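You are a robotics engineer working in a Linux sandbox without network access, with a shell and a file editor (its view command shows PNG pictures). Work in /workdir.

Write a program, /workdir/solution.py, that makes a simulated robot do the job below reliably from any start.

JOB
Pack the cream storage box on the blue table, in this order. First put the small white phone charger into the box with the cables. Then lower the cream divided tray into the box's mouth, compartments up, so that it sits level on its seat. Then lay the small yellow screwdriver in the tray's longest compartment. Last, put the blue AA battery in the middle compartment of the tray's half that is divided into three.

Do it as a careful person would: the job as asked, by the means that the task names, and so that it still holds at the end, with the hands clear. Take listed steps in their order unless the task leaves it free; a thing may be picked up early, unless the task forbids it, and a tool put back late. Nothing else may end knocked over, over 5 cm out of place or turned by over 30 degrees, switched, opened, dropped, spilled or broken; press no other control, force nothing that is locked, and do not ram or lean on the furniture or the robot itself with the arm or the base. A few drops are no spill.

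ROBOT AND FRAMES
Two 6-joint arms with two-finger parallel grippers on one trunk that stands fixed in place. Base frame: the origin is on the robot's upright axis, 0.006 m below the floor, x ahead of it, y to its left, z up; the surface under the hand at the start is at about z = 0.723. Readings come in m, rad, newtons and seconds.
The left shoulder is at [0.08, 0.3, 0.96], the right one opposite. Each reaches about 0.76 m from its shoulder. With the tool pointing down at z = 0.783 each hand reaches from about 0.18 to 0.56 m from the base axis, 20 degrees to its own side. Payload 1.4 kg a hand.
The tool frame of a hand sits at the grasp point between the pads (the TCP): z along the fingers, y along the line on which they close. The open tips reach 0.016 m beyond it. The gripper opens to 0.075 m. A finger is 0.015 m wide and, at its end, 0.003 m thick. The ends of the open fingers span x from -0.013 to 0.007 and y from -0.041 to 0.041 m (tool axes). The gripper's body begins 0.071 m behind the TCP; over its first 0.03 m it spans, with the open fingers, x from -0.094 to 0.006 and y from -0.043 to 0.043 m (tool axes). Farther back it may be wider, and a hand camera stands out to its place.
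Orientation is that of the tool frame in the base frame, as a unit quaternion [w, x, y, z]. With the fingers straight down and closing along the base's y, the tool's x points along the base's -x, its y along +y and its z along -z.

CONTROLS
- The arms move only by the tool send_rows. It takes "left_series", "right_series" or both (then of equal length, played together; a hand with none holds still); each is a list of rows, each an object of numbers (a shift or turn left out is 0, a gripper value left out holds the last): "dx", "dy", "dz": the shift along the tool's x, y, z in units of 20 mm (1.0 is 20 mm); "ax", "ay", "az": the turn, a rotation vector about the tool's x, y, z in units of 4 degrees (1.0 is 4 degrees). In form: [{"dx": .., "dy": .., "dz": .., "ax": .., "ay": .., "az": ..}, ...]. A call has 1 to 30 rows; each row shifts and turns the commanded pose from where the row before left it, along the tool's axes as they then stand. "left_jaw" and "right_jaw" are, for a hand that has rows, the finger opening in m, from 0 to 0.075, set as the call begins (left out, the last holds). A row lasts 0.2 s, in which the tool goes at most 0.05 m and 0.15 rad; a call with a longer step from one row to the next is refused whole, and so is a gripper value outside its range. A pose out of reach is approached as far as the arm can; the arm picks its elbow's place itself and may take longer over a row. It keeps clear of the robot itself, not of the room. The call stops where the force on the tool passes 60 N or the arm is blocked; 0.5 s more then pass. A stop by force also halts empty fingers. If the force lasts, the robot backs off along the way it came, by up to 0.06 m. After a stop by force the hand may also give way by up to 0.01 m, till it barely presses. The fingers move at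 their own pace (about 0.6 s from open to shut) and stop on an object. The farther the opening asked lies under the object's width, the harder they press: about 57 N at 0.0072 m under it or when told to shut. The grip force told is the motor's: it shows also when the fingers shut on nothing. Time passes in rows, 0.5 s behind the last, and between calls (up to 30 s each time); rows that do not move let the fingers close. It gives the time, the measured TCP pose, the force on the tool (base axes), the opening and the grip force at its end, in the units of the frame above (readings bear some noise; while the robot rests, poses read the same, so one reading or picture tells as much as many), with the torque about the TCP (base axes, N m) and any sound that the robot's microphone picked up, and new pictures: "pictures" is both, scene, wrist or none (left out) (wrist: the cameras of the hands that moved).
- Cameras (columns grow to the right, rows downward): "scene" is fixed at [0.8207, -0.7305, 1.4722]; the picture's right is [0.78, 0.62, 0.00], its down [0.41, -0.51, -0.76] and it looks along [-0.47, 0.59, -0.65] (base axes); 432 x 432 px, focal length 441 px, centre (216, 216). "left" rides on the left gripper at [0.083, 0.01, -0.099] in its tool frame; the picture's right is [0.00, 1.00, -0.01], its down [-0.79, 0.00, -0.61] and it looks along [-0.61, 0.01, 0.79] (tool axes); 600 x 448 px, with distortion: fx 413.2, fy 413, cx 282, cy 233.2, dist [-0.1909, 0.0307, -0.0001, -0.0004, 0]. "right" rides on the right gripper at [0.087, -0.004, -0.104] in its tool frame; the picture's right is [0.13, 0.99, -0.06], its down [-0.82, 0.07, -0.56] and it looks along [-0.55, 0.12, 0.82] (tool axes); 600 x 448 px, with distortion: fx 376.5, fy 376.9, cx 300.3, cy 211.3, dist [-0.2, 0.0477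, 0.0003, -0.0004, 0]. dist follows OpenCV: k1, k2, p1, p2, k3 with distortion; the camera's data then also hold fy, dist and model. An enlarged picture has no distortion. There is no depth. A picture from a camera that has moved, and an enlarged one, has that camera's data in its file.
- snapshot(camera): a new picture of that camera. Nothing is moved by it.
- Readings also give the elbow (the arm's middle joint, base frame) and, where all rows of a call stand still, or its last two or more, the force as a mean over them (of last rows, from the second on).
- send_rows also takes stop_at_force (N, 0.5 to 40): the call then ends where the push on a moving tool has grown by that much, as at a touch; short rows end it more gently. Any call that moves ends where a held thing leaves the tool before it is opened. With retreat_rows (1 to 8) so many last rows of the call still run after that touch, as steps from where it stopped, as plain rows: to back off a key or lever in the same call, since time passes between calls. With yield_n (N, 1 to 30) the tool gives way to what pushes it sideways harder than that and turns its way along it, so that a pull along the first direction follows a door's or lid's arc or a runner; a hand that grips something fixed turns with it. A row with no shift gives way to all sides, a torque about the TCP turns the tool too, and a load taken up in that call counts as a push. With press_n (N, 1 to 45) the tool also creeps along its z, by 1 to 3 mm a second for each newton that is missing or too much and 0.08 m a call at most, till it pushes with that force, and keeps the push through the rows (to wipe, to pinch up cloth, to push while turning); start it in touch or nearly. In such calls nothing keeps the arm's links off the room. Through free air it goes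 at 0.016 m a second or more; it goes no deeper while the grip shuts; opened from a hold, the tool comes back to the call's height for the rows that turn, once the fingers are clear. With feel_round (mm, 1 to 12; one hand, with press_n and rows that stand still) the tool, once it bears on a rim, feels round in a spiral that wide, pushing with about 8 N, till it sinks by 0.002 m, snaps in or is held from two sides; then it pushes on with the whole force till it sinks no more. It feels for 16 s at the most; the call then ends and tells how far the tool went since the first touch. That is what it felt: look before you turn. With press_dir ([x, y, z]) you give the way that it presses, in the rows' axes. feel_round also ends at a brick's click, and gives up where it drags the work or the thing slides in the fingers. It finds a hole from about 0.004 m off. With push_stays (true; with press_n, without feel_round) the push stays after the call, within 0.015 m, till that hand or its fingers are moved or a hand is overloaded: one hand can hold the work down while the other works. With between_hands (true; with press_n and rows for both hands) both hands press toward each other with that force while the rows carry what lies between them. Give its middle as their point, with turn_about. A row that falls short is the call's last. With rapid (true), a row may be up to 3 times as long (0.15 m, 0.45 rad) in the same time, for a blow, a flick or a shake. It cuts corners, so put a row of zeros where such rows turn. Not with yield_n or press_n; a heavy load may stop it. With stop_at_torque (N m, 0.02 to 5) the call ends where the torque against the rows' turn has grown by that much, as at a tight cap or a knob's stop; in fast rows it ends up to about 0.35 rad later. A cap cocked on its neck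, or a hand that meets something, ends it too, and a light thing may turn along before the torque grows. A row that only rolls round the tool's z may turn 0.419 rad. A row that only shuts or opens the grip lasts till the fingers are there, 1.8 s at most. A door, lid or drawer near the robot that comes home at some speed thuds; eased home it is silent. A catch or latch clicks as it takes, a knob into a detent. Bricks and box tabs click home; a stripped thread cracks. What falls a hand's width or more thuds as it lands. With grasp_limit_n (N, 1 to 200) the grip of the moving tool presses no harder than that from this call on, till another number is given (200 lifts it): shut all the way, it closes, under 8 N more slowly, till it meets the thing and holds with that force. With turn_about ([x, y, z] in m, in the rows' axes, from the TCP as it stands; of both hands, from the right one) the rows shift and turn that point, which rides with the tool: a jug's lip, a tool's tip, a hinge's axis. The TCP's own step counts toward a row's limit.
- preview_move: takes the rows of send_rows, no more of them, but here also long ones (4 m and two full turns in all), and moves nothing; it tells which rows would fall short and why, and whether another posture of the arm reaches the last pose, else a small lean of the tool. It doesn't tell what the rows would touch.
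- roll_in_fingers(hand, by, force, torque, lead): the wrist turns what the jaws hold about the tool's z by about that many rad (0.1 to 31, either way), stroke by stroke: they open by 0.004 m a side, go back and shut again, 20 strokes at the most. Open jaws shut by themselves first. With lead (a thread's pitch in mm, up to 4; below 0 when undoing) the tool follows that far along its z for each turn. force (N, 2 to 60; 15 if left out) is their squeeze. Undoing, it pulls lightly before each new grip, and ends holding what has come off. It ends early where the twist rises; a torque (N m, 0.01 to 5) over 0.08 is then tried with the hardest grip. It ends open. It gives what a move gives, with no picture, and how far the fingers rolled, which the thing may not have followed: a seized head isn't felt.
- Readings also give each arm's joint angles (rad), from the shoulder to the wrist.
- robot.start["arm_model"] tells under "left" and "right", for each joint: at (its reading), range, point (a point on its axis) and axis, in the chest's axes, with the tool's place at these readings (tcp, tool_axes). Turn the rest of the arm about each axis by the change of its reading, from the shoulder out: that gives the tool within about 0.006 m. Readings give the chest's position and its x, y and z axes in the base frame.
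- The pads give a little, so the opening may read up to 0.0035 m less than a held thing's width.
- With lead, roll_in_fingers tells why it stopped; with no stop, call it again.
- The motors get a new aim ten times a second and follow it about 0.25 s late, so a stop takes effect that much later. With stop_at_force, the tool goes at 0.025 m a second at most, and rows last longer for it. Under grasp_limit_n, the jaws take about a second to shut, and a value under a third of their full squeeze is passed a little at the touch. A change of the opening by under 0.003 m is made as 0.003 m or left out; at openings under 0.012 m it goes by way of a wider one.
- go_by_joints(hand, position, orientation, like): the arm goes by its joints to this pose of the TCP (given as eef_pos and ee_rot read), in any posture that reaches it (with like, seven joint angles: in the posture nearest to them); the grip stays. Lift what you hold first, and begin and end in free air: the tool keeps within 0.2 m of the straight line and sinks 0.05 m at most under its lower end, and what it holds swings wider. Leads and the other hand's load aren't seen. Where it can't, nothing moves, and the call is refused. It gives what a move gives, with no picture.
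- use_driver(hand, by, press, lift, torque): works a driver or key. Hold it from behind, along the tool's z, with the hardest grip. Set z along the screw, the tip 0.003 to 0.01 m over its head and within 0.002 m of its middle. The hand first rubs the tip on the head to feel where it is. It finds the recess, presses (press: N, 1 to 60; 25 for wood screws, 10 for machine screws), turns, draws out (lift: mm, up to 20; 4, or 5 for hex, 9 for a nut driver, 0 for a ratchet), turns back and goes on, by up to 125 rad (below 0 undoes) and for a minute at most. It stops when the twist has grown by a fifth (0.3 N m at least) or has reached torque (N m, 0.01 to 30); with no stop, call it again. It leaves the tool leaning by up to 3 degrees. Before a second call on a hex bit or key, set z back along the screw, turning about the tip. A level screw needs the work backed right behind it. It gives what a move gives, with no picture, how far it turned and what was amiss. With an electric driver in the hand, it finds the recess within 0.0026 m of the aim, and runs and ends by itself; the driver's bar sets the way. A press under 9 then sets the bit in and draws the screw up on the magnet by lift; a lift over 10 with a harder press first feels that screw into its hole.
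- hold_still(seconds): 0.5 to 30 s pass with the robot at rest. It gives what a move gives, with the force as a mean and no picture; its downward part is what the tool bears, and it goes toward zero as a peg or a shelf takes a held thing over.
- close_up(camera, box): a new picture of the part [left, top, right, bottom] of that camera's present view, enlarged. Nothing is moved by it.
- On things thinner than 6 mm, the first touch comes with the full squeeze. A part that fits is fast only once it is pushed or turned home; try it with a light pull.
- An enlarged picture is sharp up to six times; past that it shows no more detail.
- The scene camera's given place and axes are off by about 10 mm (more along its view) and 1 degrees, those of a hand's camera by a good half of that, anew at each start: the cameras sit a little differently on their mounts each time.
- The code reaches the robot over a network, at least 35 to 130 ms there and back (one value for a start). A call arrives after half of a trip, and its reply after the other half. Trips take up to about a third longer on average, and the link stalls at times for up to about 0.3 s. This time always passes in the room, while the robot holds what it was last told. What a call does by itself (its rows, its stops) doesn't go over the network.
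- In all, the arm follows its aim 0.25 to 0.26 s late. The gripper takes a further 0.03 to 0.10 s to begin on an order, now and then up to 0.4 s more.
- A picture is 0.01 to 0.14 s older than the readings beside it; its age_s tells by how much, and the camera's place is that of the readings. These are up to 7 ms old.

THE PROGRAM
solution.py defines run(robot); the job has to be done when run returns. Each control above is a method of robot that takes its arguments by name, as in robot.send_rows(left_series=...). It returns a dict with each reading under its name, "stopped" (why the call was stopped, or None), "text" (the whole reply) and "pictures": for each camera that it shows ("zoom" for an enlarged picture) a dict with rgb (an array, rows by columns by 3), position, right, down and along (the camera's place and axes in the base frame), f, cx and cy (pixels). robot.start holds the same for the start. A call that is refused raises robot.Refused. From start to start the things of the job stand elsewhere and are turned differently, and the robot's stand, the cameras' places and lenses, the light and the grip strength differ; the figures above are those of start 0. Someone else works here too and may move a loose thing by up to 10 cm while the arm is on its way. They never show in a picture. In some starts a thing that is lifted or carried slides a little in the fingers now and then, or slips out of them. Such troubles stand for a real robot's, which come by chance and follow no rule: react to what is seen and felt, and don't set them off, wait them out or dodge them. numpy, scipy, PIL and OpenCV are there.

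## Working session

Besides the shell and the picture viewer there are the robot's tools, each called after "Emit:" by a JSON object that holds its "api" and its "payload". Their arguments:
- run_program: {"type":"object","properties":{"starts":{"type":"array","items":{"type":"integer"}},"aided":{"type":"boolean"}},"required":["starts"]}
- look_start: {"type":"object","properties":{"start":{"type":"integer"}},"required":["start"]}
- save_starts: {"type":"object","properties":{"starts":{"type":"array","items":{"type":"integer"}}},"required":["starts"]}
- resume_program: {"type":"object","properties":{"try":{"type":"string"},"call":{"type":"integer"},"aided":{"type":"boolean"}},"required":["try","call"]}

Start 0 reads:
time_s: 0.0
left_eef_pos: [0.3965, 0.2997, 0.885]
left_ee_rot: [-0.001, 0.005, 1.0, 0.004]
left_force: [0.9, -0.3, -0.5]
left_moment: [-0.02, 0.02, 0.01]
left_opening: 0.0751
left_gripper_force: 0.0
left_joint angles: [0.005, 0.466, 0.0, 1.628, 1.049, 1.578, -0.005]
left_elbow: [0.1989, 0.299, 1.196]
right_eef_pos: [0.3936, -0.3007, 0.8849]
right_ee_rot: [-0.007, 0.001, 1.0, 0.003]
right_force: [-0.7, -0.2, 0.4]
right_moment: [0.01, 0.01, 0.04]
right_opening: 0.0751
right_gripper_force: 0.0
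right_joint angles: [-0.005, 0.466, 0.0, 1.63, 1.059, 1.564, -0.005]
right_elbow: [0.199, -0.3011, 1.196]
chest position: [0.0, 0.0, 0.96]
chest axes: [[1.0, 0.0, 0.0], [0.0, 1.0, 0.0], [0.0, 0.0, 1.0]]
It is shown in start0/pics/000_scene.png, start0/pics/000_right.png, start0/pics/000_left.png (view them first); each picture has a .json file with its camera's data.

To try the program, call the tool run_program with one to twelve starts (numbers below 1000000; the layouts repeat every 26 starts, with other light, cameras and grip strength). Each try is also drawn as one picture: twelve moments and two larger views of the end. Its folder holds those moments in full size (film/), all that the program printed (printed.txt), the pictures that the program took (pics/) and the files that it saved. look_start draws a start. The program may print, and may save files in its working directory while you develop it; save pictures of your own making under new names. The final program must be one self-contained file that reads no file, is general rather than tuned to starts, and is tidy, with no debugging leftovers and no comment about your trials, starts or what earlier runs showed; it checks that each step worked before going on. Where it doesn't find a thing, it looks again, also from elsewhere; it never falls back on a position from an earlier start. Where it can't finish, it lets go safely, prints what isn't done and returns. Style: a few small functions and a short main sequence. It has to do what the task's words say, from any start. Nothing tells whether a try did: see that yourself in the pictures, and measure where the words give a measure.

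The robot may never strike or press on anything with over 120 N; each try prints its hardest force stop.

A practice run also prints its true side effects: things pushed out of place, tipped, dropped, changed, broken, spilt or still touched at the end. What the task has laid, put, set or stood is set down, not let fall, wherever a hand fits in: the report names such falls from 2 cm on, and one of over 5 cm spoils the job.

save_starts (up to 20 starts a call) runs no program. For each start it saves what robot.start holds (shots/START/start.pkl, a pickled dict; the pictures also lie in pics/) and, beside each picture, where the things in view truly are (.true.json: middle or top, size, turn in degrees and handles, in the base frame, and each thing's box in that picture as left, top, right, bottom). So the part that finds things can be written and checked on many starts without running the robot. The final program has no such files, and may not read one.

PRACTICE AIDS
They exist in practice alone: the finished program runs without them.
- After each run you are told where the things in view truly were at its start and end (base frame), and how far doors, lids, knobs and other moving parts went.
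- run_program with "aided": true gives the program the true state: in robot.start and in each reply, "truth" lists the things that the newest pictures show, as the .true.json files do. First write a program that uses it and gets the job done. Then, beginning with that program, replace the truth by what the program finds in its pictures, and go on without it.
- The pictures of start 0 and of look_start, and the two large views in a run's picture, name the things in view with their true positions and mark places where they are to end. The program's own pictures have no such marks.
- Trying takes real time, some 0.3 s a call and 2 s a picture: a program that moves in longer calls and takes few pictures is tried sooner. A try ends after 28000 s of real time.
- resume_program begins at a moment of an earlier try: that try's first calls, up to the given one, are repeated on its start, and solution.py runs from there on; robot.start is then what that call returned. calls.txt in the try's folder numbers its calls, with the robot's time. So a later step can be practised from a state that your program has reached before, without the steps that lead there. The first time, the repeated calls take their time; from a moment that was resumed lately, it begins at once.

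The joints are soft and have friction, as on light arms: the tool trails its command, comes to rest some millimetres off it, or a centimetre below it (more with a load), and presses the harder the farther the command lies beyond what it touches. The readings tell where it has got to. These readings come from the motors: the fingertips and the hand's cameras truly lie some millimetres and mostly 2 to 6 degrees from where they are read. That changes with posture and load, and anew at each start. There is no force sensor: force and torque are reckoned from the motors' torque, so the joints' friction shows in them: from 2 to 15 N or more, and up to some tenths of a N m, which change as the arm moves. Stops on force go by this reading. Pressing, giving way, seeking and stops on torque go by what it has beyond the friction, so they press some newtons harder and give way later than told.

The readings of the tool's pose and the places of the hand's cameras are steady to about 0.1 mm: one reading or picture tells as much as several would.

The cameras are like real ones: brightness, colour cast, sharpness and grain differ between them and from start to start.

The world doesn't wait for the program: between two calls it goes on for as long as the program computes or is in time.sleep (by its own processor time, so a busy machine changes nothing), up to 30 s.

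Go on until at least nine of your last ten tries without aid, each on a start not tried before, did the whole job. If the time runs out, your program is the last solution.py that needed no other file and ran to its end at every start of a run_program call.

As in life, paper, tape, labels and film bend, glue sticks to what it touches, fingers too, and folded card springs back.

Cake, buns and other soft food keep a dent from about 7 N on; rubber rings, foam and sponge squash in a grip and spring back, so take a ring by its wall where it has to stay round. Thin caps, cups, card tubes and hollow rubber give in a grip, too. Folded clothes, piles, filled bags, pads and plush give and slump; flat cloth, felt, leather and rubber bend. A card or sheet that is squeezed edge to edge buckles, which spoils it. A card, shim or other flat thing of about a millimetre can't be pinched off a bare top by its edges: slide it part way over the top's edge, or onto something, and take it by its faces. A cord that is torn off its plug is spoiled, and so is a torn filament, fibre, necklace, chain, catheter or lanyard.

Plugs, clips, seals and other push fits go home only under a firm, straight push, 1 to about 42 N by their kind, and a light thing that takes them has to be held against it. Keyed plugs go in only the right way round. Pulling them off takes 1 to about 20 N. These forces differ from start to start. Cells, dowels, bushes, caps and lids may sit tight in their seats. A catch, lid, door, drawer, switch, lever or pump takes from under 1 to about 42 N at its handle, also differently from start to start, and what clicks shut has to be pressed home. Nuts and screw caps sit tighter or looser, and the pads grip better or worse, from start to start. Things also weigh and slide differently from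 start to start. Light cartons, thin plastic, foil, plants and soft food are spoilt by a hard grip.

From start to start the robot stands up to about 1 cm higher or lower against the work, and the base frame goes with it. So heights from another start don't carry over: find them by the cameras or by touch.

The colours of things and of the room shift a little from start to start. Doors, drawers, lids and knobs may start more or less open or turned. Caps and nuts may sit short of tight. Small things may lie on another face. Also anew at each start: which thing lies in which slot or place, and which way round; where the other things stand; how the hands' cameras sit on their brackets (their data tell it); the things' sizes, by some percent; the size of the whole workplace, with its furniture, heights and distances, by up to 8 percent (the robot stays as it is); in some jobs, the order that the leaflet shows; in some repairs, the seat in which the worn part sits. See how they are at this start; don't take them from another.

```bash
cd /workdir; ls -laR . | head -50; cat start0/pics/*.json; nproc; python3 -c "import cv2, scipy, numpy; print(cv2.__version__, scipy.__version__, numpy.__version__)"
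```

```text
.:
total 16
drwxr-xr-x  4 agent agent 4096 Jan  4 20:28 .
drwxr-xr-x 22 root  root  4096 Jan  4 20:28 ..
drwxr-xr-x  2 agent agent 4096 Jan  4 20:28 pics
drwxr-xr-x  3 agent agent 4096 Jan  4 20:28 start0

./pics:
total 8
drwxr-xr-x 2 agent agent 4096 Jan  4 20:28 .
drwxr-xr-x 4 agent agent 4096 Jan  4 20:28 ..

./start0:
total 12
drwxr-xr-x 3 agent agent 4096 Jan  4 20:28 .
drwxr-xr-x 4 agent agent 4096 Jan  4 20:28 ..
drwxr-xr-x 2 agent agent 4096 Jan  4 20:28 pics

./start0/pics:
total 1000
drwxr-xr-x 2 agent agent   4096 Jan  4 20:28 .
drwxr-xr-x 3 agent agent   4096 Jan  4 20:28 ..
-rw-r--r-- 1 agent agent    278 Jan  1  1970 000_left.json
-rw-r--r-- 1 agent agent 321363 Jan  1  1970 000_left.png
-rw-r--r-- 1 agent agent    274 Jan  1  1970 000_right.json
-rw-r--r-- 1 agent agent 374700 Jan  1  1970 000_right.png
-rw-r--r-- 1 agent agent    197 Jan  1  1970 000_scene.json
-rw-r--r-- 1 agent agent 302784 Jan  1  1970 000_scene.png
{"position": [0.3135, 0.3096, 0.9838], "right": [0.0072, 0.9999, 0.0146], "down": [0.7935, -0.0145, 0.6084], "along": [0.6085, 0.0072, -0.7935], "f": 413.2, "cx": 282.0, "cy": 233.2, "fy": 413.0, "dist": [-0.1909, 0.0307, -0.0001, -0.0004, 0], "model": "radial", "age_s": 0.042}{"position": [0.3069, -0.306, 0.9911], "right": [-0.1236, 0.9898, 0.0708], "down": [0.8312, 0.0643, 0.5523], "along": [0.5421, 0.1272, -0.8307], "f": 376.5, "cx": 300.3, "cy": 211.3, "fy": 376.9, "dist": [-0.2, 0.0477, 0.0003, -0.0004, 0], "model": "radial", "age_s": 0.031}{"position": [0.8207, -0.7305, 1.4722], "right": [0.7841, 0.6206, 0.0], "down": [0.405, -0.5117, -0.7577], "along": [-0.4702, 0.5941, -0.6526], "f": 441.2, "cx": 216.0, "cy": 216.0, "age_s": 0.049}2
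4.12.0 1.16.1 2.3.5
```

View /workdir/start0/pics/000_scene.png

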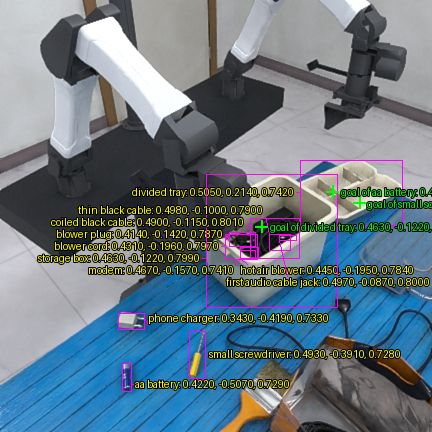

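View /workdir/start0/pics/000_right.png

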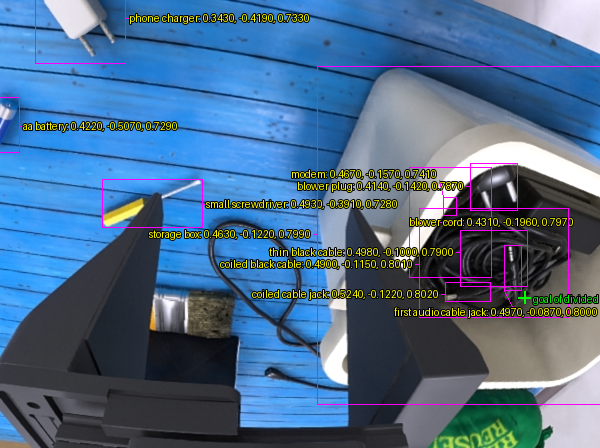

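View /workdir/start0/pics/000_left.png

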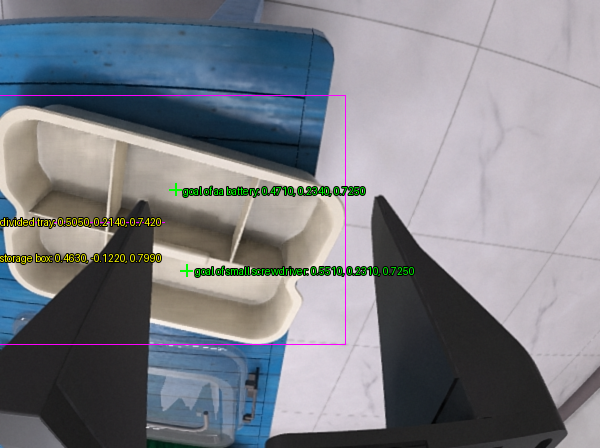

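Emit:
{"api": "save_starts", "payload": {"starts": [0,1,2,3,4,5,6,7,8,9,10,11,12,13,14,15,16,17,18,19]}}

```text
shots/0: start.pkl, pics/000_scene.true.json, pics/000_right.true.json, pics/000_left.true.json
shots/1: start.pkl, pics/000_scene.true.json, pics/000_right.true.json, pics/000_left.true.json
shots/2: start.pkl, pics/000_scene.true.json, pics/000_right.true.json, pics/000_left.true.json
shots/3: start.pkl, pics/000_scene.true.json, pics/000_right.true.json, pics/000_left.true.json
shots/4: start.pkl, pics/000_scene.true.json, pics/000_right.true.json, pics/000_left.true.json
shots/5: start.pkl, pics/000_scene.true.json, pics/000_right.true.json, pics/000_left.true.json
shots/6: start.pkl, pics/000_scene.true.json, pics/000_right.true.json, pics/000_left.true.json
shots/7: start.pkl, pics/000_scene.true.json, pics/000_right.true.json, pics/000_left.true.json
shots/8: start.pkl, pics/000_scene.true.json, pics/000_right.true.json, pics/000_left.true.json
shots/9: start.pkl, pics/000_scene.true.json, pics/000_right.true.json, pics/000_left.true.json
shots/10: start.pkl, pics/000_scene.true.json, pics/000_right.true.json, pics/000_left.true.json
shots/11: start.pkl, pics/000_scene.true.json, pics/000_right.true.json, pics/000_left.true.json
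shots/12: start.pkl, pics/000_scene.true.json, pics/000_right.true.json, pics/000_left.true.json
shots/13: start.pkl, pics/000_scene.true.json, pics/000_right.true.json, pics/000_left.true.json
shots/14: start.pkl, pics/000_scene.true.json, pics/000_right.true.json, pics/000_left.true.json
shots/15: start.pkl, pics/000_scene.true.json, pics/000_right.true.json, pics/000_left.true.json
shots/16: start.pkl, pics/000_scene.true.json, pics/000_right.true.json, pics/000_left.true.json
shots/17: start.pkl, pics/000_scene.true.json, pics/000_right.true.json, pics/000_left.true.json
shots/18: start.pkl, pics/000_scene.true.json, pics/000_right.true.json, pics/000_left.true.json
shots/19: start.pkl, pics/000_scene.true.json, pics/000_right.true.json, pics/000_left.true.json
```

```bash
cd /workdir; ls -R shots | head -40; cat shots/0/pics/*scene*.true.json
```

```text
shots:
0
1
10
11
12
13
14
15
16
17
18
19
2
3
4
5
6
7
8
9

shots/0:
pics
start.pkl

shots/0/pics:
000_left.json
000_left.png
000_left.true.json
000_right.json
000_right.png
000_right.true.json
000_scene.json
000_scene.png
000_scene.true.json

shots/1:
pics
start.pkl
{"time_s": 0.0, "things": [{"name": "phone charger", "centre": [0.343, -0.419, 0.733], "size": [0.048, 0.025, 0.021], "yaw": -150.0, "tilt": 0, "foot_top_z": [0.723, 0.744], "box": [118, 313, 144, 329]}, {"name": "divided tray", "centre": [0.505, 0.214, 0.742], "size": [0.239, 0.172, 0.038], "yaw": 70.0, "tilt": 0, "foot_top_z": [0.723, 0.761], "box": [300, 160, 402, 225]}, {"name": "tray seat in the storage box's mouth", "top": [0.463, -0.122, 0.841], "size": [0.161, 0.229], "yaw": 167.0}, {"name": "small screwdriver", "centre": [0.493, -0.391, 0.728], "size": [0.094, 0.012, 0.012], "yaw": 117.0, "tilt": 0, "foot_top_z": [0.723, 0.734], "box": [189, 331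, 205, 378]}, {"name": "long tray compartment", "top": [0.551, 0.231, 0.725], "size": [0.13, 0.067], "yaw": 70.0}, {"name": "aa battery", "centre": [0.422, -0.507, 0.729], "size": [0.047, 0.013, 0.014], "yaw": -40.0, "tilt": 0, "foot_top_z": [0.723, 0.736], "box": [122, 363, 131, 391]}, {"name": "middle tray compartment", "top": [0.471, 0.234, 0.725], "size": [0.086, 0.067], "yaw": 70.0}, {"name": "blower cord", "centre": [0.431, -0.196, 0.797], "corners": [[0.517, -0.192, 0.803], [0.402, -0.151, 0.798], [0.374, -0.209, 0.795], [0.508, -0.226, 0.783]], "top_z": 0.819, "box": [225, 234, 257, 259]}, {"name": "hot air blower", "centre": [0.445, -0.195, 0.784], "size": [0.147, 0.056, 0.057], "yaw": 170.0, "tilt": 11, "foot_top_z": [0.751, 0.818], "box": [240, 250, 255, 258]}, {"name": "blower plug", "centre": [0.414, -0.142, 0.787], "size": [0.032, 0.014, 0.058], "yaw": -48.0, "tilt": 111, "foot_top_z": [0.766, 0.808], "box": [229, 232, 255, 246]}, {"name": "storage box", "centre": [0.463, -0.122, 0.799], "size": [0.184, 0.273, 0.153], "yaw": 167.0, "tilt": 0, "foot_top_z": [0.723, 0.875], "box": [206, 174, 337, 307]}, {"name": "modem", "centre": [0.467, -0.157, 0.741], "size": [0.136, 0.113, 0.031], "yaw": -103.0, "tilt": 0, "foot_top_z": [0.726, 0.756], "box": [240, 247, 258, 258]}, {"name": "coiled black cable", "centre": [0.49, -0.115, 0.801], "corners": [[0.547, -0.07, 0.801], [0.463, -0.064, 0.817], [0.443, -0.151, 0.797], [0.522, -0.158, 0.793]], "top_z": 0.823, "box": [250, 218, 299, 258]}, {"name": "coiled cable jack", "centre": [0.524, -0.122, 0.802], "size": [0.009, 0.009, 0.041], "yaw": -176.0, "tilt": 99, "foot_top_z": [0.792, 0.811]}, {"name": "thin black cable", "centre": [0.498, -0.1, 0.79], "corners": [[0.528, -0.097, 0.789], [0.496, -0.071, 0.791], [0.467,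 -0.108, 0.79], [0.495, -0.131, 0.788]], "top_z": 0.794, "box": [269, 234, 290, 250]}, {"name": "first audio cable jack", "centre": [0.497, -0.087, 0.8], "size": [0.009, 0.009, 0.041], "yaw": 106.0, "tilt": 72, "foot_top_z": [0.787, 0.812], "box": [279, 235, 296, 240]}]}
```

Emit:
{"api": "save_starts", "payload": {"starts": [20,21,22,23,24,25,26,27,28,29,30,31,32,33,34,35,36,37,38,39]}}

```text
shots/20: start.pkl, pics/000_scene.true.json, pics/000_right.true.json, pics/000_left.true.json
shots/21: start.pkl, pics/000_scene.true.json, pics/000_right.true.json, pics/000_left.true.json
shots/22: start.pkl, pics/000_scene.true.json, pics/000_right.true.json, pics/000_left.true.json
shots/23: start.pkl, pics/000_scene.true.json, pics/000_right.true.json, pics/000_left.true.json
shots/24: start.pkl, pics/000_scene.true.json, pics/000_right.true.json, pics/000_left.true.json
shots/25: start.pkl, pics/000_scene.true.json, pics/000_right.true.json, pics/000_left.true.json
shots/26: start.pkl, pics/000_scene.true.json, pics/000_right.true.json, pics/000_left.true.json
shots/27: start.pkl, pics/000_scene.true.json, pics/000_right.true.json, pics/000_left.true.json
shots/28: start.pkl, pics/000_scene.true.json, pics/000_right.true.json, pics/000_left.true.json
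shots/29: start.pkl, pics/000_scene.true.json, pics/000_right.true.json, pics/000_left.true.json
shots/30: start.pkl, pics/000_scene.true.json, pics/000_right.true.json, pics/000_left.true.json
shots/31: start.pkl, pics/000_scene.true.json, pics/000_right.true.json, pics/000_left.true.json
shots/32: start.pkl, pics/000_scene.true.json, pics/000_right.true.json, pics/000_left.true.json
shots/33: start.pkl, pics/000_scene.true.json, pics/000_right.true.json, pics/000_left.true.json
shots/34: start.pkl, pics/000_scene.true.json, pics/000_right.true.json, pics/000_left.true.json
shots/35: start.pkl, pics/000_scene.true.json, pics/000_right.true.json, pics/000_left.true.json
shots/36: start.pkl, pics/000_scene.true.json, pics/000_right.true.json, pics/000_left.true.json
shots/37: start.pkl, pics/000_scene.true.json, pics/000_right.true.json, pics/000_left.true.json
shots/38: start.pkl, pics/000_scene.true.json, pics/000_right.true.json, pics/000_left.true.json
shots/39: start.pkl, pics/000_scene.true.json, pics/000_right.true.json, pics/000_left.true.json
```

```bash
cd /workdir; cat > tab.py <<'E'
import json,pickle,glob,sys
for s in range(26):
    T={}
    for c in ['scene','left','right']:
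        try:
            for t in json.load(open(f'shots/{s}/pics/000_{c}.true.json'))['things']: T[t['name']]=t
        except Exception as e: pass
    print('--',s, [n for n in T if n not in ('phone charger','divided tray','storage box','small screwdriver','aa battery',"tray seat in the storage box's mouth",'long tray compartment','middle tray compartment')] if s<3 else '')
    for n in ['phone charger','divided tray','storage box',"tray seat in the storage box's mouth",'small screwdriver','aa battery','long tray compartment','middle tray compartment']:
        t=T.get(n)
        if t is None: print('   ',n,'NONE'); continue
        print('   %-16s'%n[:16],t.get('centre',t.get('top')),t['size'],t['yaw'],t.get('tilt'),t.get('foot_top_z'))
E
python3 tab.py; python3 -c "
import pickle
d=pickle.load(open('shots/0/start.pkl','rb'))
for k,v in d.items():
    if k!='pictures': print(k,v)
    else:
        for c,p in v.items(): print(c,{a:b for a,b in p.items() if a!='rgb'})
"
```

```text
-- 0 ['blower cord', 'hot air blower', 'blower plug', 'modem', 'coiled black cable', 'coiled cable jack', 'thin black cable', 'first audio cable jack']
   phone charger    [0.343, -0.419, 0.733] [0.048, 0.025, 0.021] -150.0 0 [0.723, 0.744]
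   divided tray     [0.505, 0.214, 0.742] [0.239, 0.172, 0.038] 70.0 0 [0.723, 0.761]
   storage box      [0.463, -0.122, 0.799] [0.184, 0.273, 0.153] 167.0 0 [0.723, 0.875]
   tray seat in the [0.463, -0.122, 0.841] [0.161, 0.229] 167.0 None None
   small screwdrive [0.493, -0.391, 0.728] [0.094, 0.012, 0.012] 117.0 0 [0.723, 0.734]
   aa battery       [0.422, -0.507, 0.729] [0.047, 0.013, 0.014] -40.0 0 [0.723, 0.736]
   long tray compar [0.551, 0.231, 0.725] [0.13, 0.067] 70.0 None None
   middle tray comp [0.471, 0.234, 0.725] [0.086, 0.067] 70.0 None None
-- 1 ['coiled black cable', 'laptop power adapter', 'coiled cable jack', 'black audio cable', 'grey cable', 'thin black cable', 'coiled cable USB plug', 'router power adapter']
   phone charger    [0.361, -0.278, 0.724] [0.047, 0.025, 0.021] -51.0 0 [0.713, 0.734]
   divided tray     [0.474, 0.267, 0.732] [0.236, 0.17, 0.038] -20.0 0 [0.713, 0.751]
   storage box      [0.445, -0.036, 0.789] [0.181, 0.27, 0.151] 162.0 0 [0.713, 0.864]
   tray seat in the [0.445, -0.036, 0.83] [0.159, 0.227] 162.0 None None
   small screwdrive [0.482, -0.371, 0.719] [0.089, 0.011, 0.011] -148.0 0 [0.713, 0.724]
   aa battery       [0.617, -0.318, 0.72] [0.046, 0.013, 0.013] -86.0 0 [0.713, 0.727]
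   long tray compar [0.49, 0.221, 0.716] [0.129, 0.066] -20.0 None None
   middle tray comp [0.494, 0.3, 0.716] [0.085, 0.066] -20.0 None None
-- 2 ['blower cord', 'black audio cable', 'laptop power adapter', 'hot air blower', 'thin cable jack', 'router power adapter', 'blower plug', 'coiled black cable']
   phone charger    [0.466, -0.246, 0.788] [0.051, 0.027, 0.023] -121.0 0 [0.777, 0.8]
   divided tray     [0.446, 0.303, 0.797] [0.257, 0.185, 0.041] 19.0 0 [0.777, 0.818]
   storage box      [0.52, 0.004, 0.859] [0.198, 0.295, 0.165] 180.0 0 [0.777, 0.942]
   tray seat in the [0.52, 0.004, 0.904] [0.173, 0.247] 180.0 None None
   small screwdrive [0.619, -0.388, 0.783] [0.097, 0.012, 0.012] -174.0 0 [0.777, 0.789]
   aa battery       [0.551, -0.219, 0.784] [0.05, 0.014, 0.015] -5.0 0 [0.777, 0.791]
   long tray compar [0.491, 0.274, 0.78] [0.14, 0.072] 19.0 None None
   middle tray comp [0.44, 0.344, 0.78] [0.093, 0.072] 19.0 None None
-- 3 
   phone charger    [0.344, -0.296, 0.717] [0.047, 0.024, 0.02] 112.0 0 [0.707, 0.728]
   divided tray     [0.484, 0.315, 0.726] [0.233, 0.168, 0.037] 159.0 0 [0.707, 0.744]
    storage box NONE
   tray seat in the [0.508, -0.041, 0.822] [0.156, 0.224] -6.0 None None
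   small screwdrive [0.544, -0.393, 0.713] [0.091, 0.011, 0.011] 123.0 0 [0.707, 0.718]
   aa battery       [0.489, -0.296, 0.714] [0.049, 0.014, 0.014] -97.0 0 [0.707, 0.721]
   long tray compar [0.469, 0.361, 0.71] [0.127, 0.065] 159.0 None None
   middle tray comp [0.464, 0.283, 0.71] [0.084, 0.065] 159.0 None None
-- 4 
   phone charger    [0.359, -0.193, 0.702] [0.046, 0.024, 0.02] 68.0 0 [0.692, 0.712]
   divided tray     [0.411, 0.285, 0.71] [0.232, 0.167, 0.037] -2.0 0 [0.692, 0.729]
    storage box NONE
   tray seat in the [0.41, -0.001, 0.806] [0.156, 0.222] 2.0 None None
   small screwdrive [0.504, -0.38, 0.697] [0.082, 0.01, 0.01] -35.0 0 [0.692, 0.702]
   aa battery       [0.492, -0.277, 0.698] [0.046, 0.013, 0.013] 127.0 0 [0.692, 0.705]
   long tray compar [0.44, 0.247, 0.695] [0.126, 0.065] -2.0 None None
   middle tray comp [0.42, 0.321, 0.695] [0.083, 0.065] -2.0 None None
-- 5 
   phone charger    [0.532, -0.37, 0.802] [0.053, 0.028, 0.023] -160.0 0 [0.79, 0.813]
   divided tray     [0.458, 0.28, 0.811] [0.266, 0.192, 0.043] 14.0 0 [0.79, 0.832]
   storage box      [0.511, -0.022, 0.875] [0.204, 0.305, 0.17] -11.0 0 [0.79, 0.96]
   tray seat in the [0.511, -0.022, 0.921] [0.179, 0.256] -11.0 None None
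   small screwdrive [0.604, -0.346, 0.796] [0.095, 0.012, 0.012] 101.0 0 [0.79, 0.802]
   aa battery       [0.525, -0.229, 0.798] [0.057, 0.016, 0.017] -24.0 0 [0.79, 0.806]
   long tray compar [0.502, 0.247, 0.793] [0.145, 0.075] 14.0 None None
   middle tray comp [0.456, 0.324, 0.793] [0.096, 0.075] 14.0 None None
-- 6 
   phone charger    [0.411, -0.27, 0.729] [0.049, 0.025, 0.021] -172.0 0 [0.718, 0.739]
   divided tray     [0.431, 0.231, 0.737] [0.243, 0.175, 0.039] 93.0 0 [0.718, 0.757]
    storage box NONE
   tray seat in the [0.452, -0.086, 0.838] [0.163, 0.233] -6.0 None None
   small screwdrive [0.438, -0.423, 0.724] [0.096, 0.012, 0.012] 24.0 0 [0.718, 0.73]
   aa battery       [0.338, -0.317, 0.725] [0.047, 0.013, 0.013] -57.0 0 [0.718, 0.731]
   long tray compar [0.468, 0.265, 0.721] [0.132, 0.068] 93.0 None None
   middle tray comp [0.392, 0.236, 0.721] [0.087, 0.068] 93.0 None None
-- 7 
   phone charger    [0.477, -0.112, 0.797] [0.052, 0.027, 0.023] -50.0 0 [0.785, 0.808]
   divided tray     [0.59, 0.389, 0.806] [0.262, 0.189, 0.042] -72.0 0 [0.785, 0.827]
   storage box      [0.638, 0.06, 0.869] [0.201, 0.3, 0.168] -2.0 0 [0.785, 0.953]
   tray seat in the [0.638, 0.06, 0.915] [0.176, 0.252] -2.0 None None
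   small screwdrive [0.551, -0.313, 0.791] [0.101, 0.013, 0.013] 144.0 0 [0.785, 0.798]
   aa battery       [0.625, -0.297, 0.793] [0.053, 0.015, 0.015] -89.0 0 [0.785, 0.8]
   long tray compar [0.561, 0.343, 0.788] [0.143, 0.073] -72.0 None None
   middle tray comp [0.632, 0.394, 0.788] [0.094, 0.073] -72.0 None None
-- 8 
   phone charger    [0.354, -0.364, 0.801] [0.053, 0.028, 0.023] 154.0 0 [0.789, 0.813]
   divided tray     [0.445, 0.323, 0.81] [0.266, 0.191, 0.043] -123.0 0 [0.789, 0.832]
    storage box NONE
   tray seat in the [0.472, -0.028, 0.921] [0.179, 0.255] 2.0 None None
   small screwdrive [0.449, -0.387, 0.795] [0.096, 0.012, 0.012] -50.0 0 [0.789, 0.801]
   aa battery       [0.545, -0.221, 0.797] [0.052, 0.015, 0.015] -5.0 0 [0.789, 0.804]
   long tray compar [0.39, 0.317, 0.792] [0.145, 0.074] -123.0 None None
   middle tray comp [0.476, 0.293, 0.792] [0.096, 0.074] -123.0 None None
-- 9 
   phone charger    [0.32, -0.35, 0.725] [0.047, 0.025, 0.021] 119.0 0 [0.714, 0.735]
   divided tray     [0.416, 0.218, 0.733] [0.236, 0.17, 0.038] -138.0 0 [0.714, 0.752]
    storage box NONE
   tray seat in the [0.444, -0.097, 0.831] [0.159, 0.227] -7.0 None None
   small screwdrive [0.445, -0.306, 0.72] [0.087, 0.011, 0.011] -133.0 5 [0.714, 0.726]
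   aa battery       [0.289, -0.263, 0.721] [0.047, 0.013, 0.014] -133.0 0 [0.714, 0.728]
   long tray compar [0.367, 0.225, 0.717] [0.128, 0.066] -138.0 None None
   middle tray comp [0.435, 0.184, 0.717] [0.085, 0.066] -138.0 None None
-- 10 
   phone charger    [0.386, -0.326, 0.786] [0.051, 0.027, 0.023] -18.0 0 [0.775, 0.797]
   divided tray     [0.479, 0.352, 0.795] [0.257, 0.185, 0.041] 93.0 0 [0.775, 0.816]
   storage box      [0.453, -0.003, 0.857] [0.198, 0.294, 0.165] 160.0 0 [0.775, 0.939]
   tray seat in the [0.453, -0.003, 0.902] [0.173, 0.247] 160.0 None None
   small screwdrive [0.48, -0.452, 0.781] [0.097, 0.012, 0.012] 74.0 0 [0.775, 0.787]
   aa battery       [0.37, -0.222, 0.783] [0.055, 0.015, 0.016] 132.0 0 [0.775, 0.79]
   long tray compar [0.518, 0.388, 0.778] [0.14, 0.072] 93.0 None None
   middle tray comp [0.437, 0.358, 0.778] [0.093, 0.072] 93.0 None None
-- 11 
   phone charger    [0.61, -0.284, 0.732] [0.048, 0.025, 0.021] 144.0 0 [0.721, 0.743]
   divided tray     [0.509, 0.288, 0.741] [0.24, 0.173, 0.038] -174.0 0 [0.722, 0.76]
    storage box NONE
   tray seat in the [0.543, -0.069, 0.84] [0.161, 0.23] 8.0 None None
   small screwdrive [0.634, -0.385, 0.727] [0.092, 0.012, 0.012] 168.0 0 [0.721, 0.733]
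   aa battery       [0.545, -0.343, 0.728] [0.046, 0.013, 0.013] 134.0 0 [0.721, 0.735]
   long tray compar [0.473, 0.323, 0.724] [0.13, 0.067] -174.0 None None
   middle tray comp [0.505, 0.249, 0.724] [0.086, 0.067] -174.0 None None
-- 12 
   phone charger    [0.515, -0.277, 0.798] [0.052, 0.027, 0.023] 61.0 0 [0.787, 0.81]
   divided tray     [0.588, 0.272, 0.808] [0.26, 0.187, 0.042] -16.0 0 [0.787, 0.829]
   storage box      [0.567, -0.071, 0.87] [0.2, 0.297, 0.166] -3.0 0 [0.787, 0.953]
   tray seat in the [0.567, -0.071, 0.916] [0.175, 0.25] -3.0 None None
   small screwdrive [0.718, -0.341, 0.793] [0.092, 0.012, 0.012] 63.0 0 [0.787, 0.799]
   aa battery       [0.615, -0.265, 0.795] [0.056, 0.016, 0.016] -120.0 0 [0.787, 0.803]
   long tray compar [0.609, 0.222, 0.79] [0.141, 0.073] -16.0 None None
   middle tray comp [0.608, 0.31, 0.79] [0.094, 0.073] -16.0 None None
-- 13 
   phone charger    [0.414, -0.308, 0.731] [0.049, 0.025, 0.021] -178.0 0 [0.72, 0.742]
   divided tray     [0.396, 0.345, 0.74] [0.243, 0.175, 0.039] -81.0 0 [0.72, 0.759]
   storage box      [0.465, 0.021, 0.798] [0.186, 0.278, 0.155] -9.0 0 [0.72, 0.876]
   tray seat in the [0.465, 0.021, 0.84] [0.163, 0.233] -9.0 None None
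   small screwdrive [0.595, -0.276, 0.726] [0.095, 0.012, 0.012] -22.0 0 [0.72, 0.732]
   aa battery       [0.483, -0.341, 0.727] [0.045, 0.013, 0.013] 60.0 0 [0.72, 0.733]
   long tray compar [0.362, 0.308, 0.723] [0.132, 0.068] -81.0 None None
   middle tray comp [0.435, 0.344, 0.723] [0.087, 0.068] -81.0 None None
-- 14 
   phone charger    [0.387, -0.201, 0.718] [0.048, 0.025, 0.021] 63.0 0 [0.707, 0.728]
   divided tray     [0.397, 0.312, 0.726] [0.238, 0.171, 0.038] -139.0 0 [0.707, 0.745]
   storage box      [0.445, 0.035, 0.783] [0.183, 0.272, 0.152] 0.0 0 [0.707, 0.86]
   tray seat in the [0.445, 0.035, 0.825] [0.16, 0.229] 0.0 None None
   small screwdrive [0.465, -0.335, 0.713] [0.095, 0.012, 0.012] 86.0 0 [0.707, 0.719]
   aa battery       [0.461, -0.252, 0.714] [0.046, 0.013, 0.013] 167.0 0 [0.707, 0.721]
   long tray compar [0.348, 0.32, 0.71] [0.129, 0.067] -139.0 None None
   middle tray comp [0.416, 0.278, 0.71] [0.086, 0.067] -139.0 None None
-- 15 
   phone charger    [0.354, -0.27, 0.738] [0.049, 0.025, 0.021] -168.0 0 [0.728, 0.749]
   divided tray     [0.472, 0.303, 0.747] [0.243, 0.175, 0.039] -27.0 0 [0.728, 0.767]
    storage box NONE
   tray seat in the [0.441, -0.077, 0.848] [0.164, 0.234] 0.0 None None
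   small screwdrive [0.417, -0.363, 0.734] [0.099, 0.012, 0.012] -1.0 0 [0.728, 0.74]
   aa battery       [0.511, -0.41, 0.735] [0.05, 0.014, 0.015] -7.0 0 [0.728, 0.742]
   long tray compar [0.483, 0.254, 0.731] [0.132, 0.068] -27.0 None None
   middle tray comp [0.497, 0.334, 0.731] [0.088, 0.068] -27.0 None None
-- 16 
   phone charger    [0.309, -0.316, 0.714] [0.047, 0.024, 0.02] -52.0 0 [0.704, 0.725]
   divided tray     [0.491, 0.225, 0.723] [0.233, 0.167, 0.037] 82.0 0 [0.704, 0.741]
    storage box NONE
   tray seat in the [0.427, -0.095, 0.819] [0.156, 0.223] 4.0 None None
   small screwdrive [0.447, -0.318, 0.71] [0.091, 0.011, 0.011] -65.0 0 [0.704, 0.716]
   aa battery       [0.313, -0.379, 0.711] [0.045, 0.013, 0.013] 117.0 0 [0.704, 0.717]
   long tray compar [0.532, 0.251, 0.707] [0.127, 0.065] 82.0 None None
   middle tray comp [0.455, 0.237, 0.707] [0.084, 0.065] 82.0 None None
-- 17 
   phone charger    [0.314, -0.407, 0.739] [0.048, 0.025, 0.021] -42.0 0 [0.728, 0.75]
   divided tray     [0.464, 0.229, 0.748] [0.241, 0.173, 0.039] 5.0 0 [0.728, 0.767]
   storage box      [0.466, -0.136, 0.805] [0.185, 0.275, 0.154] 175.0 0 [0.728, 0.883]
   tray seat in the [0.466, -0.136, 0.847] [0.162, 0.231] 175.0 None None
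   small screwdrive [0.465, -0.379, 0.734] [0.09, 0.011, 0.011] -174.0 0 [0.728, 0.74]
   aa battery       [0.327, -0.316, 0.736] [0.049, 0.014, 0.014] 173.0 0 [0.728, 0.743]
   long tray compar [0.499, 0.194, 0.731] [0.131, 0.067] 5.0 None None
   middle tray comp [0.468, 0.268, 0.731] [0.087, 0.067] 5.0 None None
-- 18 
   phone charger    [0.415, -0.243, 0.812] [0.053, 0.027, 0.023] 20.0 0 [0.8, 0.824]
   divided tray     [0.447, 0.323, 0.822] [0.263, 0.19, 0.042] -56.0 0 [0.8, 0.843]
   storage box      [0.465, -0.037, 0.885] [0.202, 0.301, 0.169] -170.0 0 [0.8, 0.969]
   tray seat in the [0.465, -0.037, 0.931] [0.177, 0.253] -170.0 None None
   small screwdrive [0.491, -0.306, 0.807] [0.099, 0.013, 0.013] -62.0 0 [0.8, 0.813]
   aa battery       [0.478, -0.386, 0.808] [0.05, 0.014, 0.015] -67.0 0 [0.8, 0.815]
   long tray compar [0.432, 0.271, 0.804] [0.143, 0.074] -56.0 None None
   middle tray comp [0.487, 0.34, 0.804] [0.095, 0.074] -56.0 None None
-- 19 
   phone charger    [0.446, -0.323, 0.792] [0.052, 0.027, 0.023] 72.0 0 [0.78, 0.803]
   divided tray     [0.467, 0.283, 0.801] [0.261, 0.188, 0.042] 179.0 0 [0.78, 0.822]
   storage box      [0.463, -0.012, 0.864] [0.2, 0.298, 0.167] 104.0 0 [0.78, 0.947]
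   tray seat in the [0.463, -0.012, 0.909] [0.175, 0.25] 104.0 None None
   small screwdrive [0.577, -0.302, 0.787] [0.104, 0.013, 0.013] 157.0 0 [0.78, 0.793]
   aa battery       [0.488, -0.232, 0.788] [0.054, 0.015, 0.016] 174.0 0 [0.78, 0.796]
   long tray compar [0.434, 0.325, 0.783] [0.142, 0.073] 179.0 None None
   middle tray comp [0.458, 0.241, 0.783] [0.094, 0.073] 179.0 None None
-- 20 
   phone charger    [0.463, -0.257, 0.729] [0.048, 0.025, 0.021] 23.0 0 [0.718, 0.739]
   divided tray     [0.45, 0.251, 0.737] [0.241, 0.173, 0.039] -57.0 0 [0.718, 0.756]
   storage box      [0.482, -0.066, 0.795] [0.185, 0.275, 0.154] 178.0 0 [0.718, 0.872]
   tray seat in the [0.482, -0.066, 0.837] [0.162, 0.231] 178.0 None None
   small screwdrive [0.558, -0.239, 0.723] [0.086, 0.011, 0.011] 175.0 0 [0.718, 0.729]
   aa battery       [0.503, -0.348, 0.725] [0.051, 0.014, 0.015] -97.0 0 [0.718, 0.733]
   long tray compar [0.435, 0.204, 0.721] [0.131, 0.067] -57.0 None None
   middle tray comp [0.487, 0.265, 0.721] [0.087, 0.067] -57.0 None None
-- 21 
   phone charger    [0.338, -0.106, 0.73] [0.048, 0.025, 0.021] 71.0 0 [0.72, 0.741]
   divided tray     [0.432, 0.374, 0.739] [0.241, 0.173, 0.039] 173.0 0 [0.72, 0.758]
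   storage box      [0.466, 0.012, 0.797] [0.185, 0.275, 0.154] -1.0 0 [0.72, 0.874]
   tray seat in the [0.466, 0.012, 0.839] [0.162, 0.231] -1.0 None None
   small screwdrive [0.521, -0.226, 0.725] [0.085, 0.011, 0.011] 46.0 0 [0.72, 0.73]
   aa battery       [0.415, -0.273, 0.726] [0.045, 0.013, 0.013] 148.0 0 [0.72, 0.733]
   long tray compar [0.405, 0.416, 0.723] [0.131, 0.067] 173.0 None None
   middle tray comp [0.419, 0.337, 0.723] [0.087, 0.067] 173.0 None None
-- 22 
   phone charger    [0.28, -0.439, 0.743] [0.048, 0.025, 0.021] 72.0 0 [0.732, 0.753]
   divided tray     [0.396, 0.305, 0.752] [0.242, 0.174, 0.039] -143.0 0 [0.732, 0.771]
   storage box      [0.39, -0.075, 0.81] [0.186, 0.277, 0.155] 78.0 0 [0.732, 0.887]
   tray seat in the [0.39, -0.075, 0.852] [0.163, 0.233] 78.0 None None
   small screwdrive [0.465, -0.378, 0.738] [0.093, 0.012, 0.012] 139.0 0 [0.732, 0.744]
   aa battery       [0.373, -0.421, 0.74] [0.051, 0.014, 0.015] -116.0 0 [0.732, 0.747]
   long tray compar [0.347, 0.317, 0.735] [0.132, 0.068] -143.0 None None
   middle tray comp [0.413, 0.27, 0.735] [0.087, 0.068] -143.0 None None
-- 23 
   phone charger    [0.287, -0.465, 0.806] [0.053, 0.027, 0.023] -110.0 0 [0.794, 0.817]
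   divided tray     [0.472, 0.256, 0.815] [0.264, 0.19, 0.042] -53.0 0 [0.794, 0.836]
   storage box      [0.414, -0.16, 0.879] [0.202, 0.302, 0.169] 34.0 0 [0.794, 0.963]
   tray seat in the [0.414, -0.16, 0.925] [0.177, 0.253] 34.0 None None
   small screwdrive [0.491, -0.49, 0.8] [0.094, 0.012, 0.012] 141.0 0 [0.794, 0.806]
   aa battery       [0.321, -0.375, 0.802] [0.056, 0.016, 0.016] -129.0 0 [0.794, 0.811]
   long tray compar [0.459, 0.203, 0.797] [0.143, 0.074] -53.0 None None
   middle tray comp [0.51, 0.274, 0.797] [0.095, 0.074] -53.0 None None
-- 24 
   phone charger    [0.363, -0.34, 0.72] [0.047, 0.025, 0.021] -13.0 0 [0.709, 0.73]
   divided tray     [0.483, 0.302, 0.728] [0.237, 0.171, 0.038] 166.0 0 [0.709, 0.747]
   storage box      [0.484, -0.051, 0.785] [0.182, 0.271, 0.152] 177.0 0 [0.709, 0.861]
   tray seat in the [0.484, -0.051, 0.827] [0.159, 0.227] 177.0 None None
   small screwdrive [0.569, -0.308, 0.715] [0.09, 0.011, 0.011] -67.0 0 [0.709, 0.721]
   aa battery       [0.447, -0.322, 0.716] [0.048, 0.013, 0.014] -65.0 0 [0.709, 0.723]
   long tray compar [0.461, 0.346, 0.712] [0.129, 0.066] 166.0 None None
   middle tray comp [0.466, 0.267, 0.712] [0.085, 0.066] 166.0 None None
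-- 25 
   phone charger    [0.355, -0.371, 0.82] [0.054, 0.028, 0.024] 174.0 0 [0.808, 0.832]
   divided tray     [0.458, 0.203, 0.829] [0.27, 0.194, 0.043] 5.0 0 [0.808, 0.851]
   storage box      [0.403, -0.137, 0.894] [0.207, 0.308, 0.172] -13.0 0 [0.808, 0.98]
   tray seat in the [0.403, -0.137, 0.941] [0.181, 0.259] -13.0 None None
   small screwdrive [0.555, -0.48, 0.814] [0.099, 0.012, 0.012] 93.0 0 [0.808, 0.82]
   aa battery       [0.401, -0.421, 0.816] [0.054, 0.015, 0.016] -109.0 0 [0.808, 0.824]
   long tray compar [0.498, 0.163, 0.811] [0.147, 0.075] 5.0 None None
   middle tray comp [0.463, 0.247, 0.811] [0.097, 0.075] 5.0 None None
stopped None
text time_s: 0.0
left_eef_pos: [0.3965, 0.2997, 0.885]
left_ee_rot: [-0.001, 0.005, 1.0, 0.004]
left_force: [0.9, -0.3, -0.5]
left_moment: [-0.02, 0.02, 0.01]
left_opening: 0.0751
left_gripper_force: 0.0
left_joint angles: [0.005, 0.466, 0.0, 1.628, 1.049, 1.578, -0.005]
left_elbow: [0.1989, 0.299, 1.196]
right_eef_pos: [0.3936, -0.3007, 0.8849]
right_ee_rot: [-0.007, 0.001, 1.0, 0.003]
right_force: [-0.7, -0.2, 0.4]
right_moment: [0.01, 0.01, 0.04]
right_opening: 0.0751
right_gripper_force: 0.0
right_joint angles: [-0.005, 0.466, 0.0, 1.63, 1.059, 1.564, -0.005]
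right_elbow: [0.199, -0.3011, 1.196]
chest position: [0.0, 0.0, 0.96]
chest axes: [[1.0, 0.0, 0.0], [0.0, 1.0, 0.0], [0.0, 0.0, 1.0]]
time_s 0.0
left_eef_pos [0.3965, 0.2997, 0.885]
left_ee_rot [-0.001, 0.005, 1.0, 0.004]
left_force [0.9, -0.3, -0.5]
left_moment [-0.02, 0.02, 0.01]
left_opening 0.0751
left_gripper_force 0.0
left_joint angles [0.005, 0.466, 0.0, 1.628, 1.049, 1.578, -0.005]
left_elbow [0.1989, 0.299, 1.196]
right_eef_pos [0.3936, -0.3007, 0.8849]
right_ee_rot [-0.007, 0.001, 1.0, 0.003]
right_force [-0.7, -0.2, 0.4]
right_moment [0.01, 0.01, 0.04]
right_opening 0.0751
right_gripper_force 0.0
right_joint angles [-0.005, 0.466, 0.0, 1.63, 1.059, 1.564, -0.005]
right_elbow [0.199, -0.3011, 1.196]
chest position [0.0, 0.0, 0.96]
chest axes [[1.0, 0.0, 0.0], [0.0, 1.0, 0.0], [0.0, 0.0, 1.0]]
scene {'position': array([ 0.8207, -0.7305,  1.4722]), 'right': array([0.7841, 0.6206, 0.    ]), 'down': array([ 0.405 , -0.5117, -0.7577]), 'along': array([-0.4702,  0.5941, -0.6526]), 'f': 441.2, 'cx': 216.0, 'cy': 216.0, 'age_s': 0.049}
right {'position': array([ 0.3069, -0.306 ,  0.9911]), 'right': array([-0.1236,  0.9898,  0.0708]), 'down': array([0.8312, 0.0643, 0.5523]), 'along': array([ 0.5421,  0.1272, -0.8307]), 'f': 376.5, 'cx': 300.3, 'cy': 211.3, 'fy': 376.9, 'dist': array([-0.2   ,  0.0477,  0.0003, -0.0004,  0.    ]), 'model': 'radial', 'age_s': 0.031}
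left {'position': array([0.3135, 0.3096, 0.9838]), 'right': array([0.0072, 0.9999, 0.0146]), 'down': array([ 0.7935, -0.0145,  0.6084]), 'along': array([ 0.6085,  0.0072, -0.7935]), 'f': 413.2, 'cx': 282.0, 'cy': 233.2, 'fy': 413.0, 'dist': array([-1.909e-01,  3.070e-02, -1.000e-04, -4.000e-04,  0.000e+00]), 'model': 'radial', 'age_s': 0.042}
arm_model {'left': {'at': [0.00489, 0.46618, 0.0, 1.62822, 1.04842, 1.5776, -0.00489], 'range': [[-2.58309, 3.01942], [-1.53589, 2.05949], [0.0, 0.0], [0.03491, 3.05433], [-1.53589, 1.53589], [0.03491, 3.10669], [-2.05949, 2.05949]], 'point': [[0.06, 0.3, -0.0409], [0.08, 0.2999, 0.0], [0.08, 0.2999, 0.0], [0.1987, 0.2993, 0.2358], [0.4408, 0.2981, 0.1653], [0.4802, 0.2979, 0.0912], [0.4407, 0.2984, 0.056]], 'axis': [[0.0, 0.0, -1.0], [0.0049, 1.0, 0.0], [0.0, 0.0, 0.0], [0.0049, 1.0, 0.0], [0.0049, 1.0, 0.0], [1.0, -0.0049, -0.0012], [0.0012, -0.0067, 1.0]], 'slides': [False, False, False, False, False, False, False], 'tcp': [0.3965, 0.2997, -0.075], 'tool_axes': [[-1.0, 0.0097, 0.0013], [0.0097, 0.9999, 0.0067], [-0.0012, 0.0067, -1.0]]}, 'right': {'at': [-0.00559, 0.46635, 0.0, 1.63014, 1.05889, 1.56399, -0.00454], 'range': [[-2.58309, 3.01942], [-1.53589, 2.05949], [0.0, 0.0], [0.03491, 3.05433], [-1.53589, 1.53589], [0.03491, 3.10669], [-2.05949, 2.05949]], 'point': [[0.06, -0.3, -0.0409], [0.08, -0.3001, 0.0], [0.08, -0.3001, 0.0], [0.1987, -0.3007, 0.2358], [0.4407, -0.3021, 0.1648], [0.4792, -0.3023, 0.0902], [0.4392, -0.3019, 0.0555]], 'axis': [[0.0, 0.0, 1.0], [0.0056, 1.0, 0.0], [0.0, 0.0, 0.0], [0.0056, 1.0, 0.0], [0.0056, 1.0, 0.0], [-0.9999, 0.0056, 0.0138], [-0.0137, 0.0069, -0.9999]], 'slides': [False, False, False, False, False, False, False], 'tcp': [0.3934, -0.3009, -0.0749], 'tool_axes': [[-0.9999, 0.0011, 0.0137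], [0.0012, 1.0, 0.0069], [-0.0137, 0.0069, -0.9999]]}}
```

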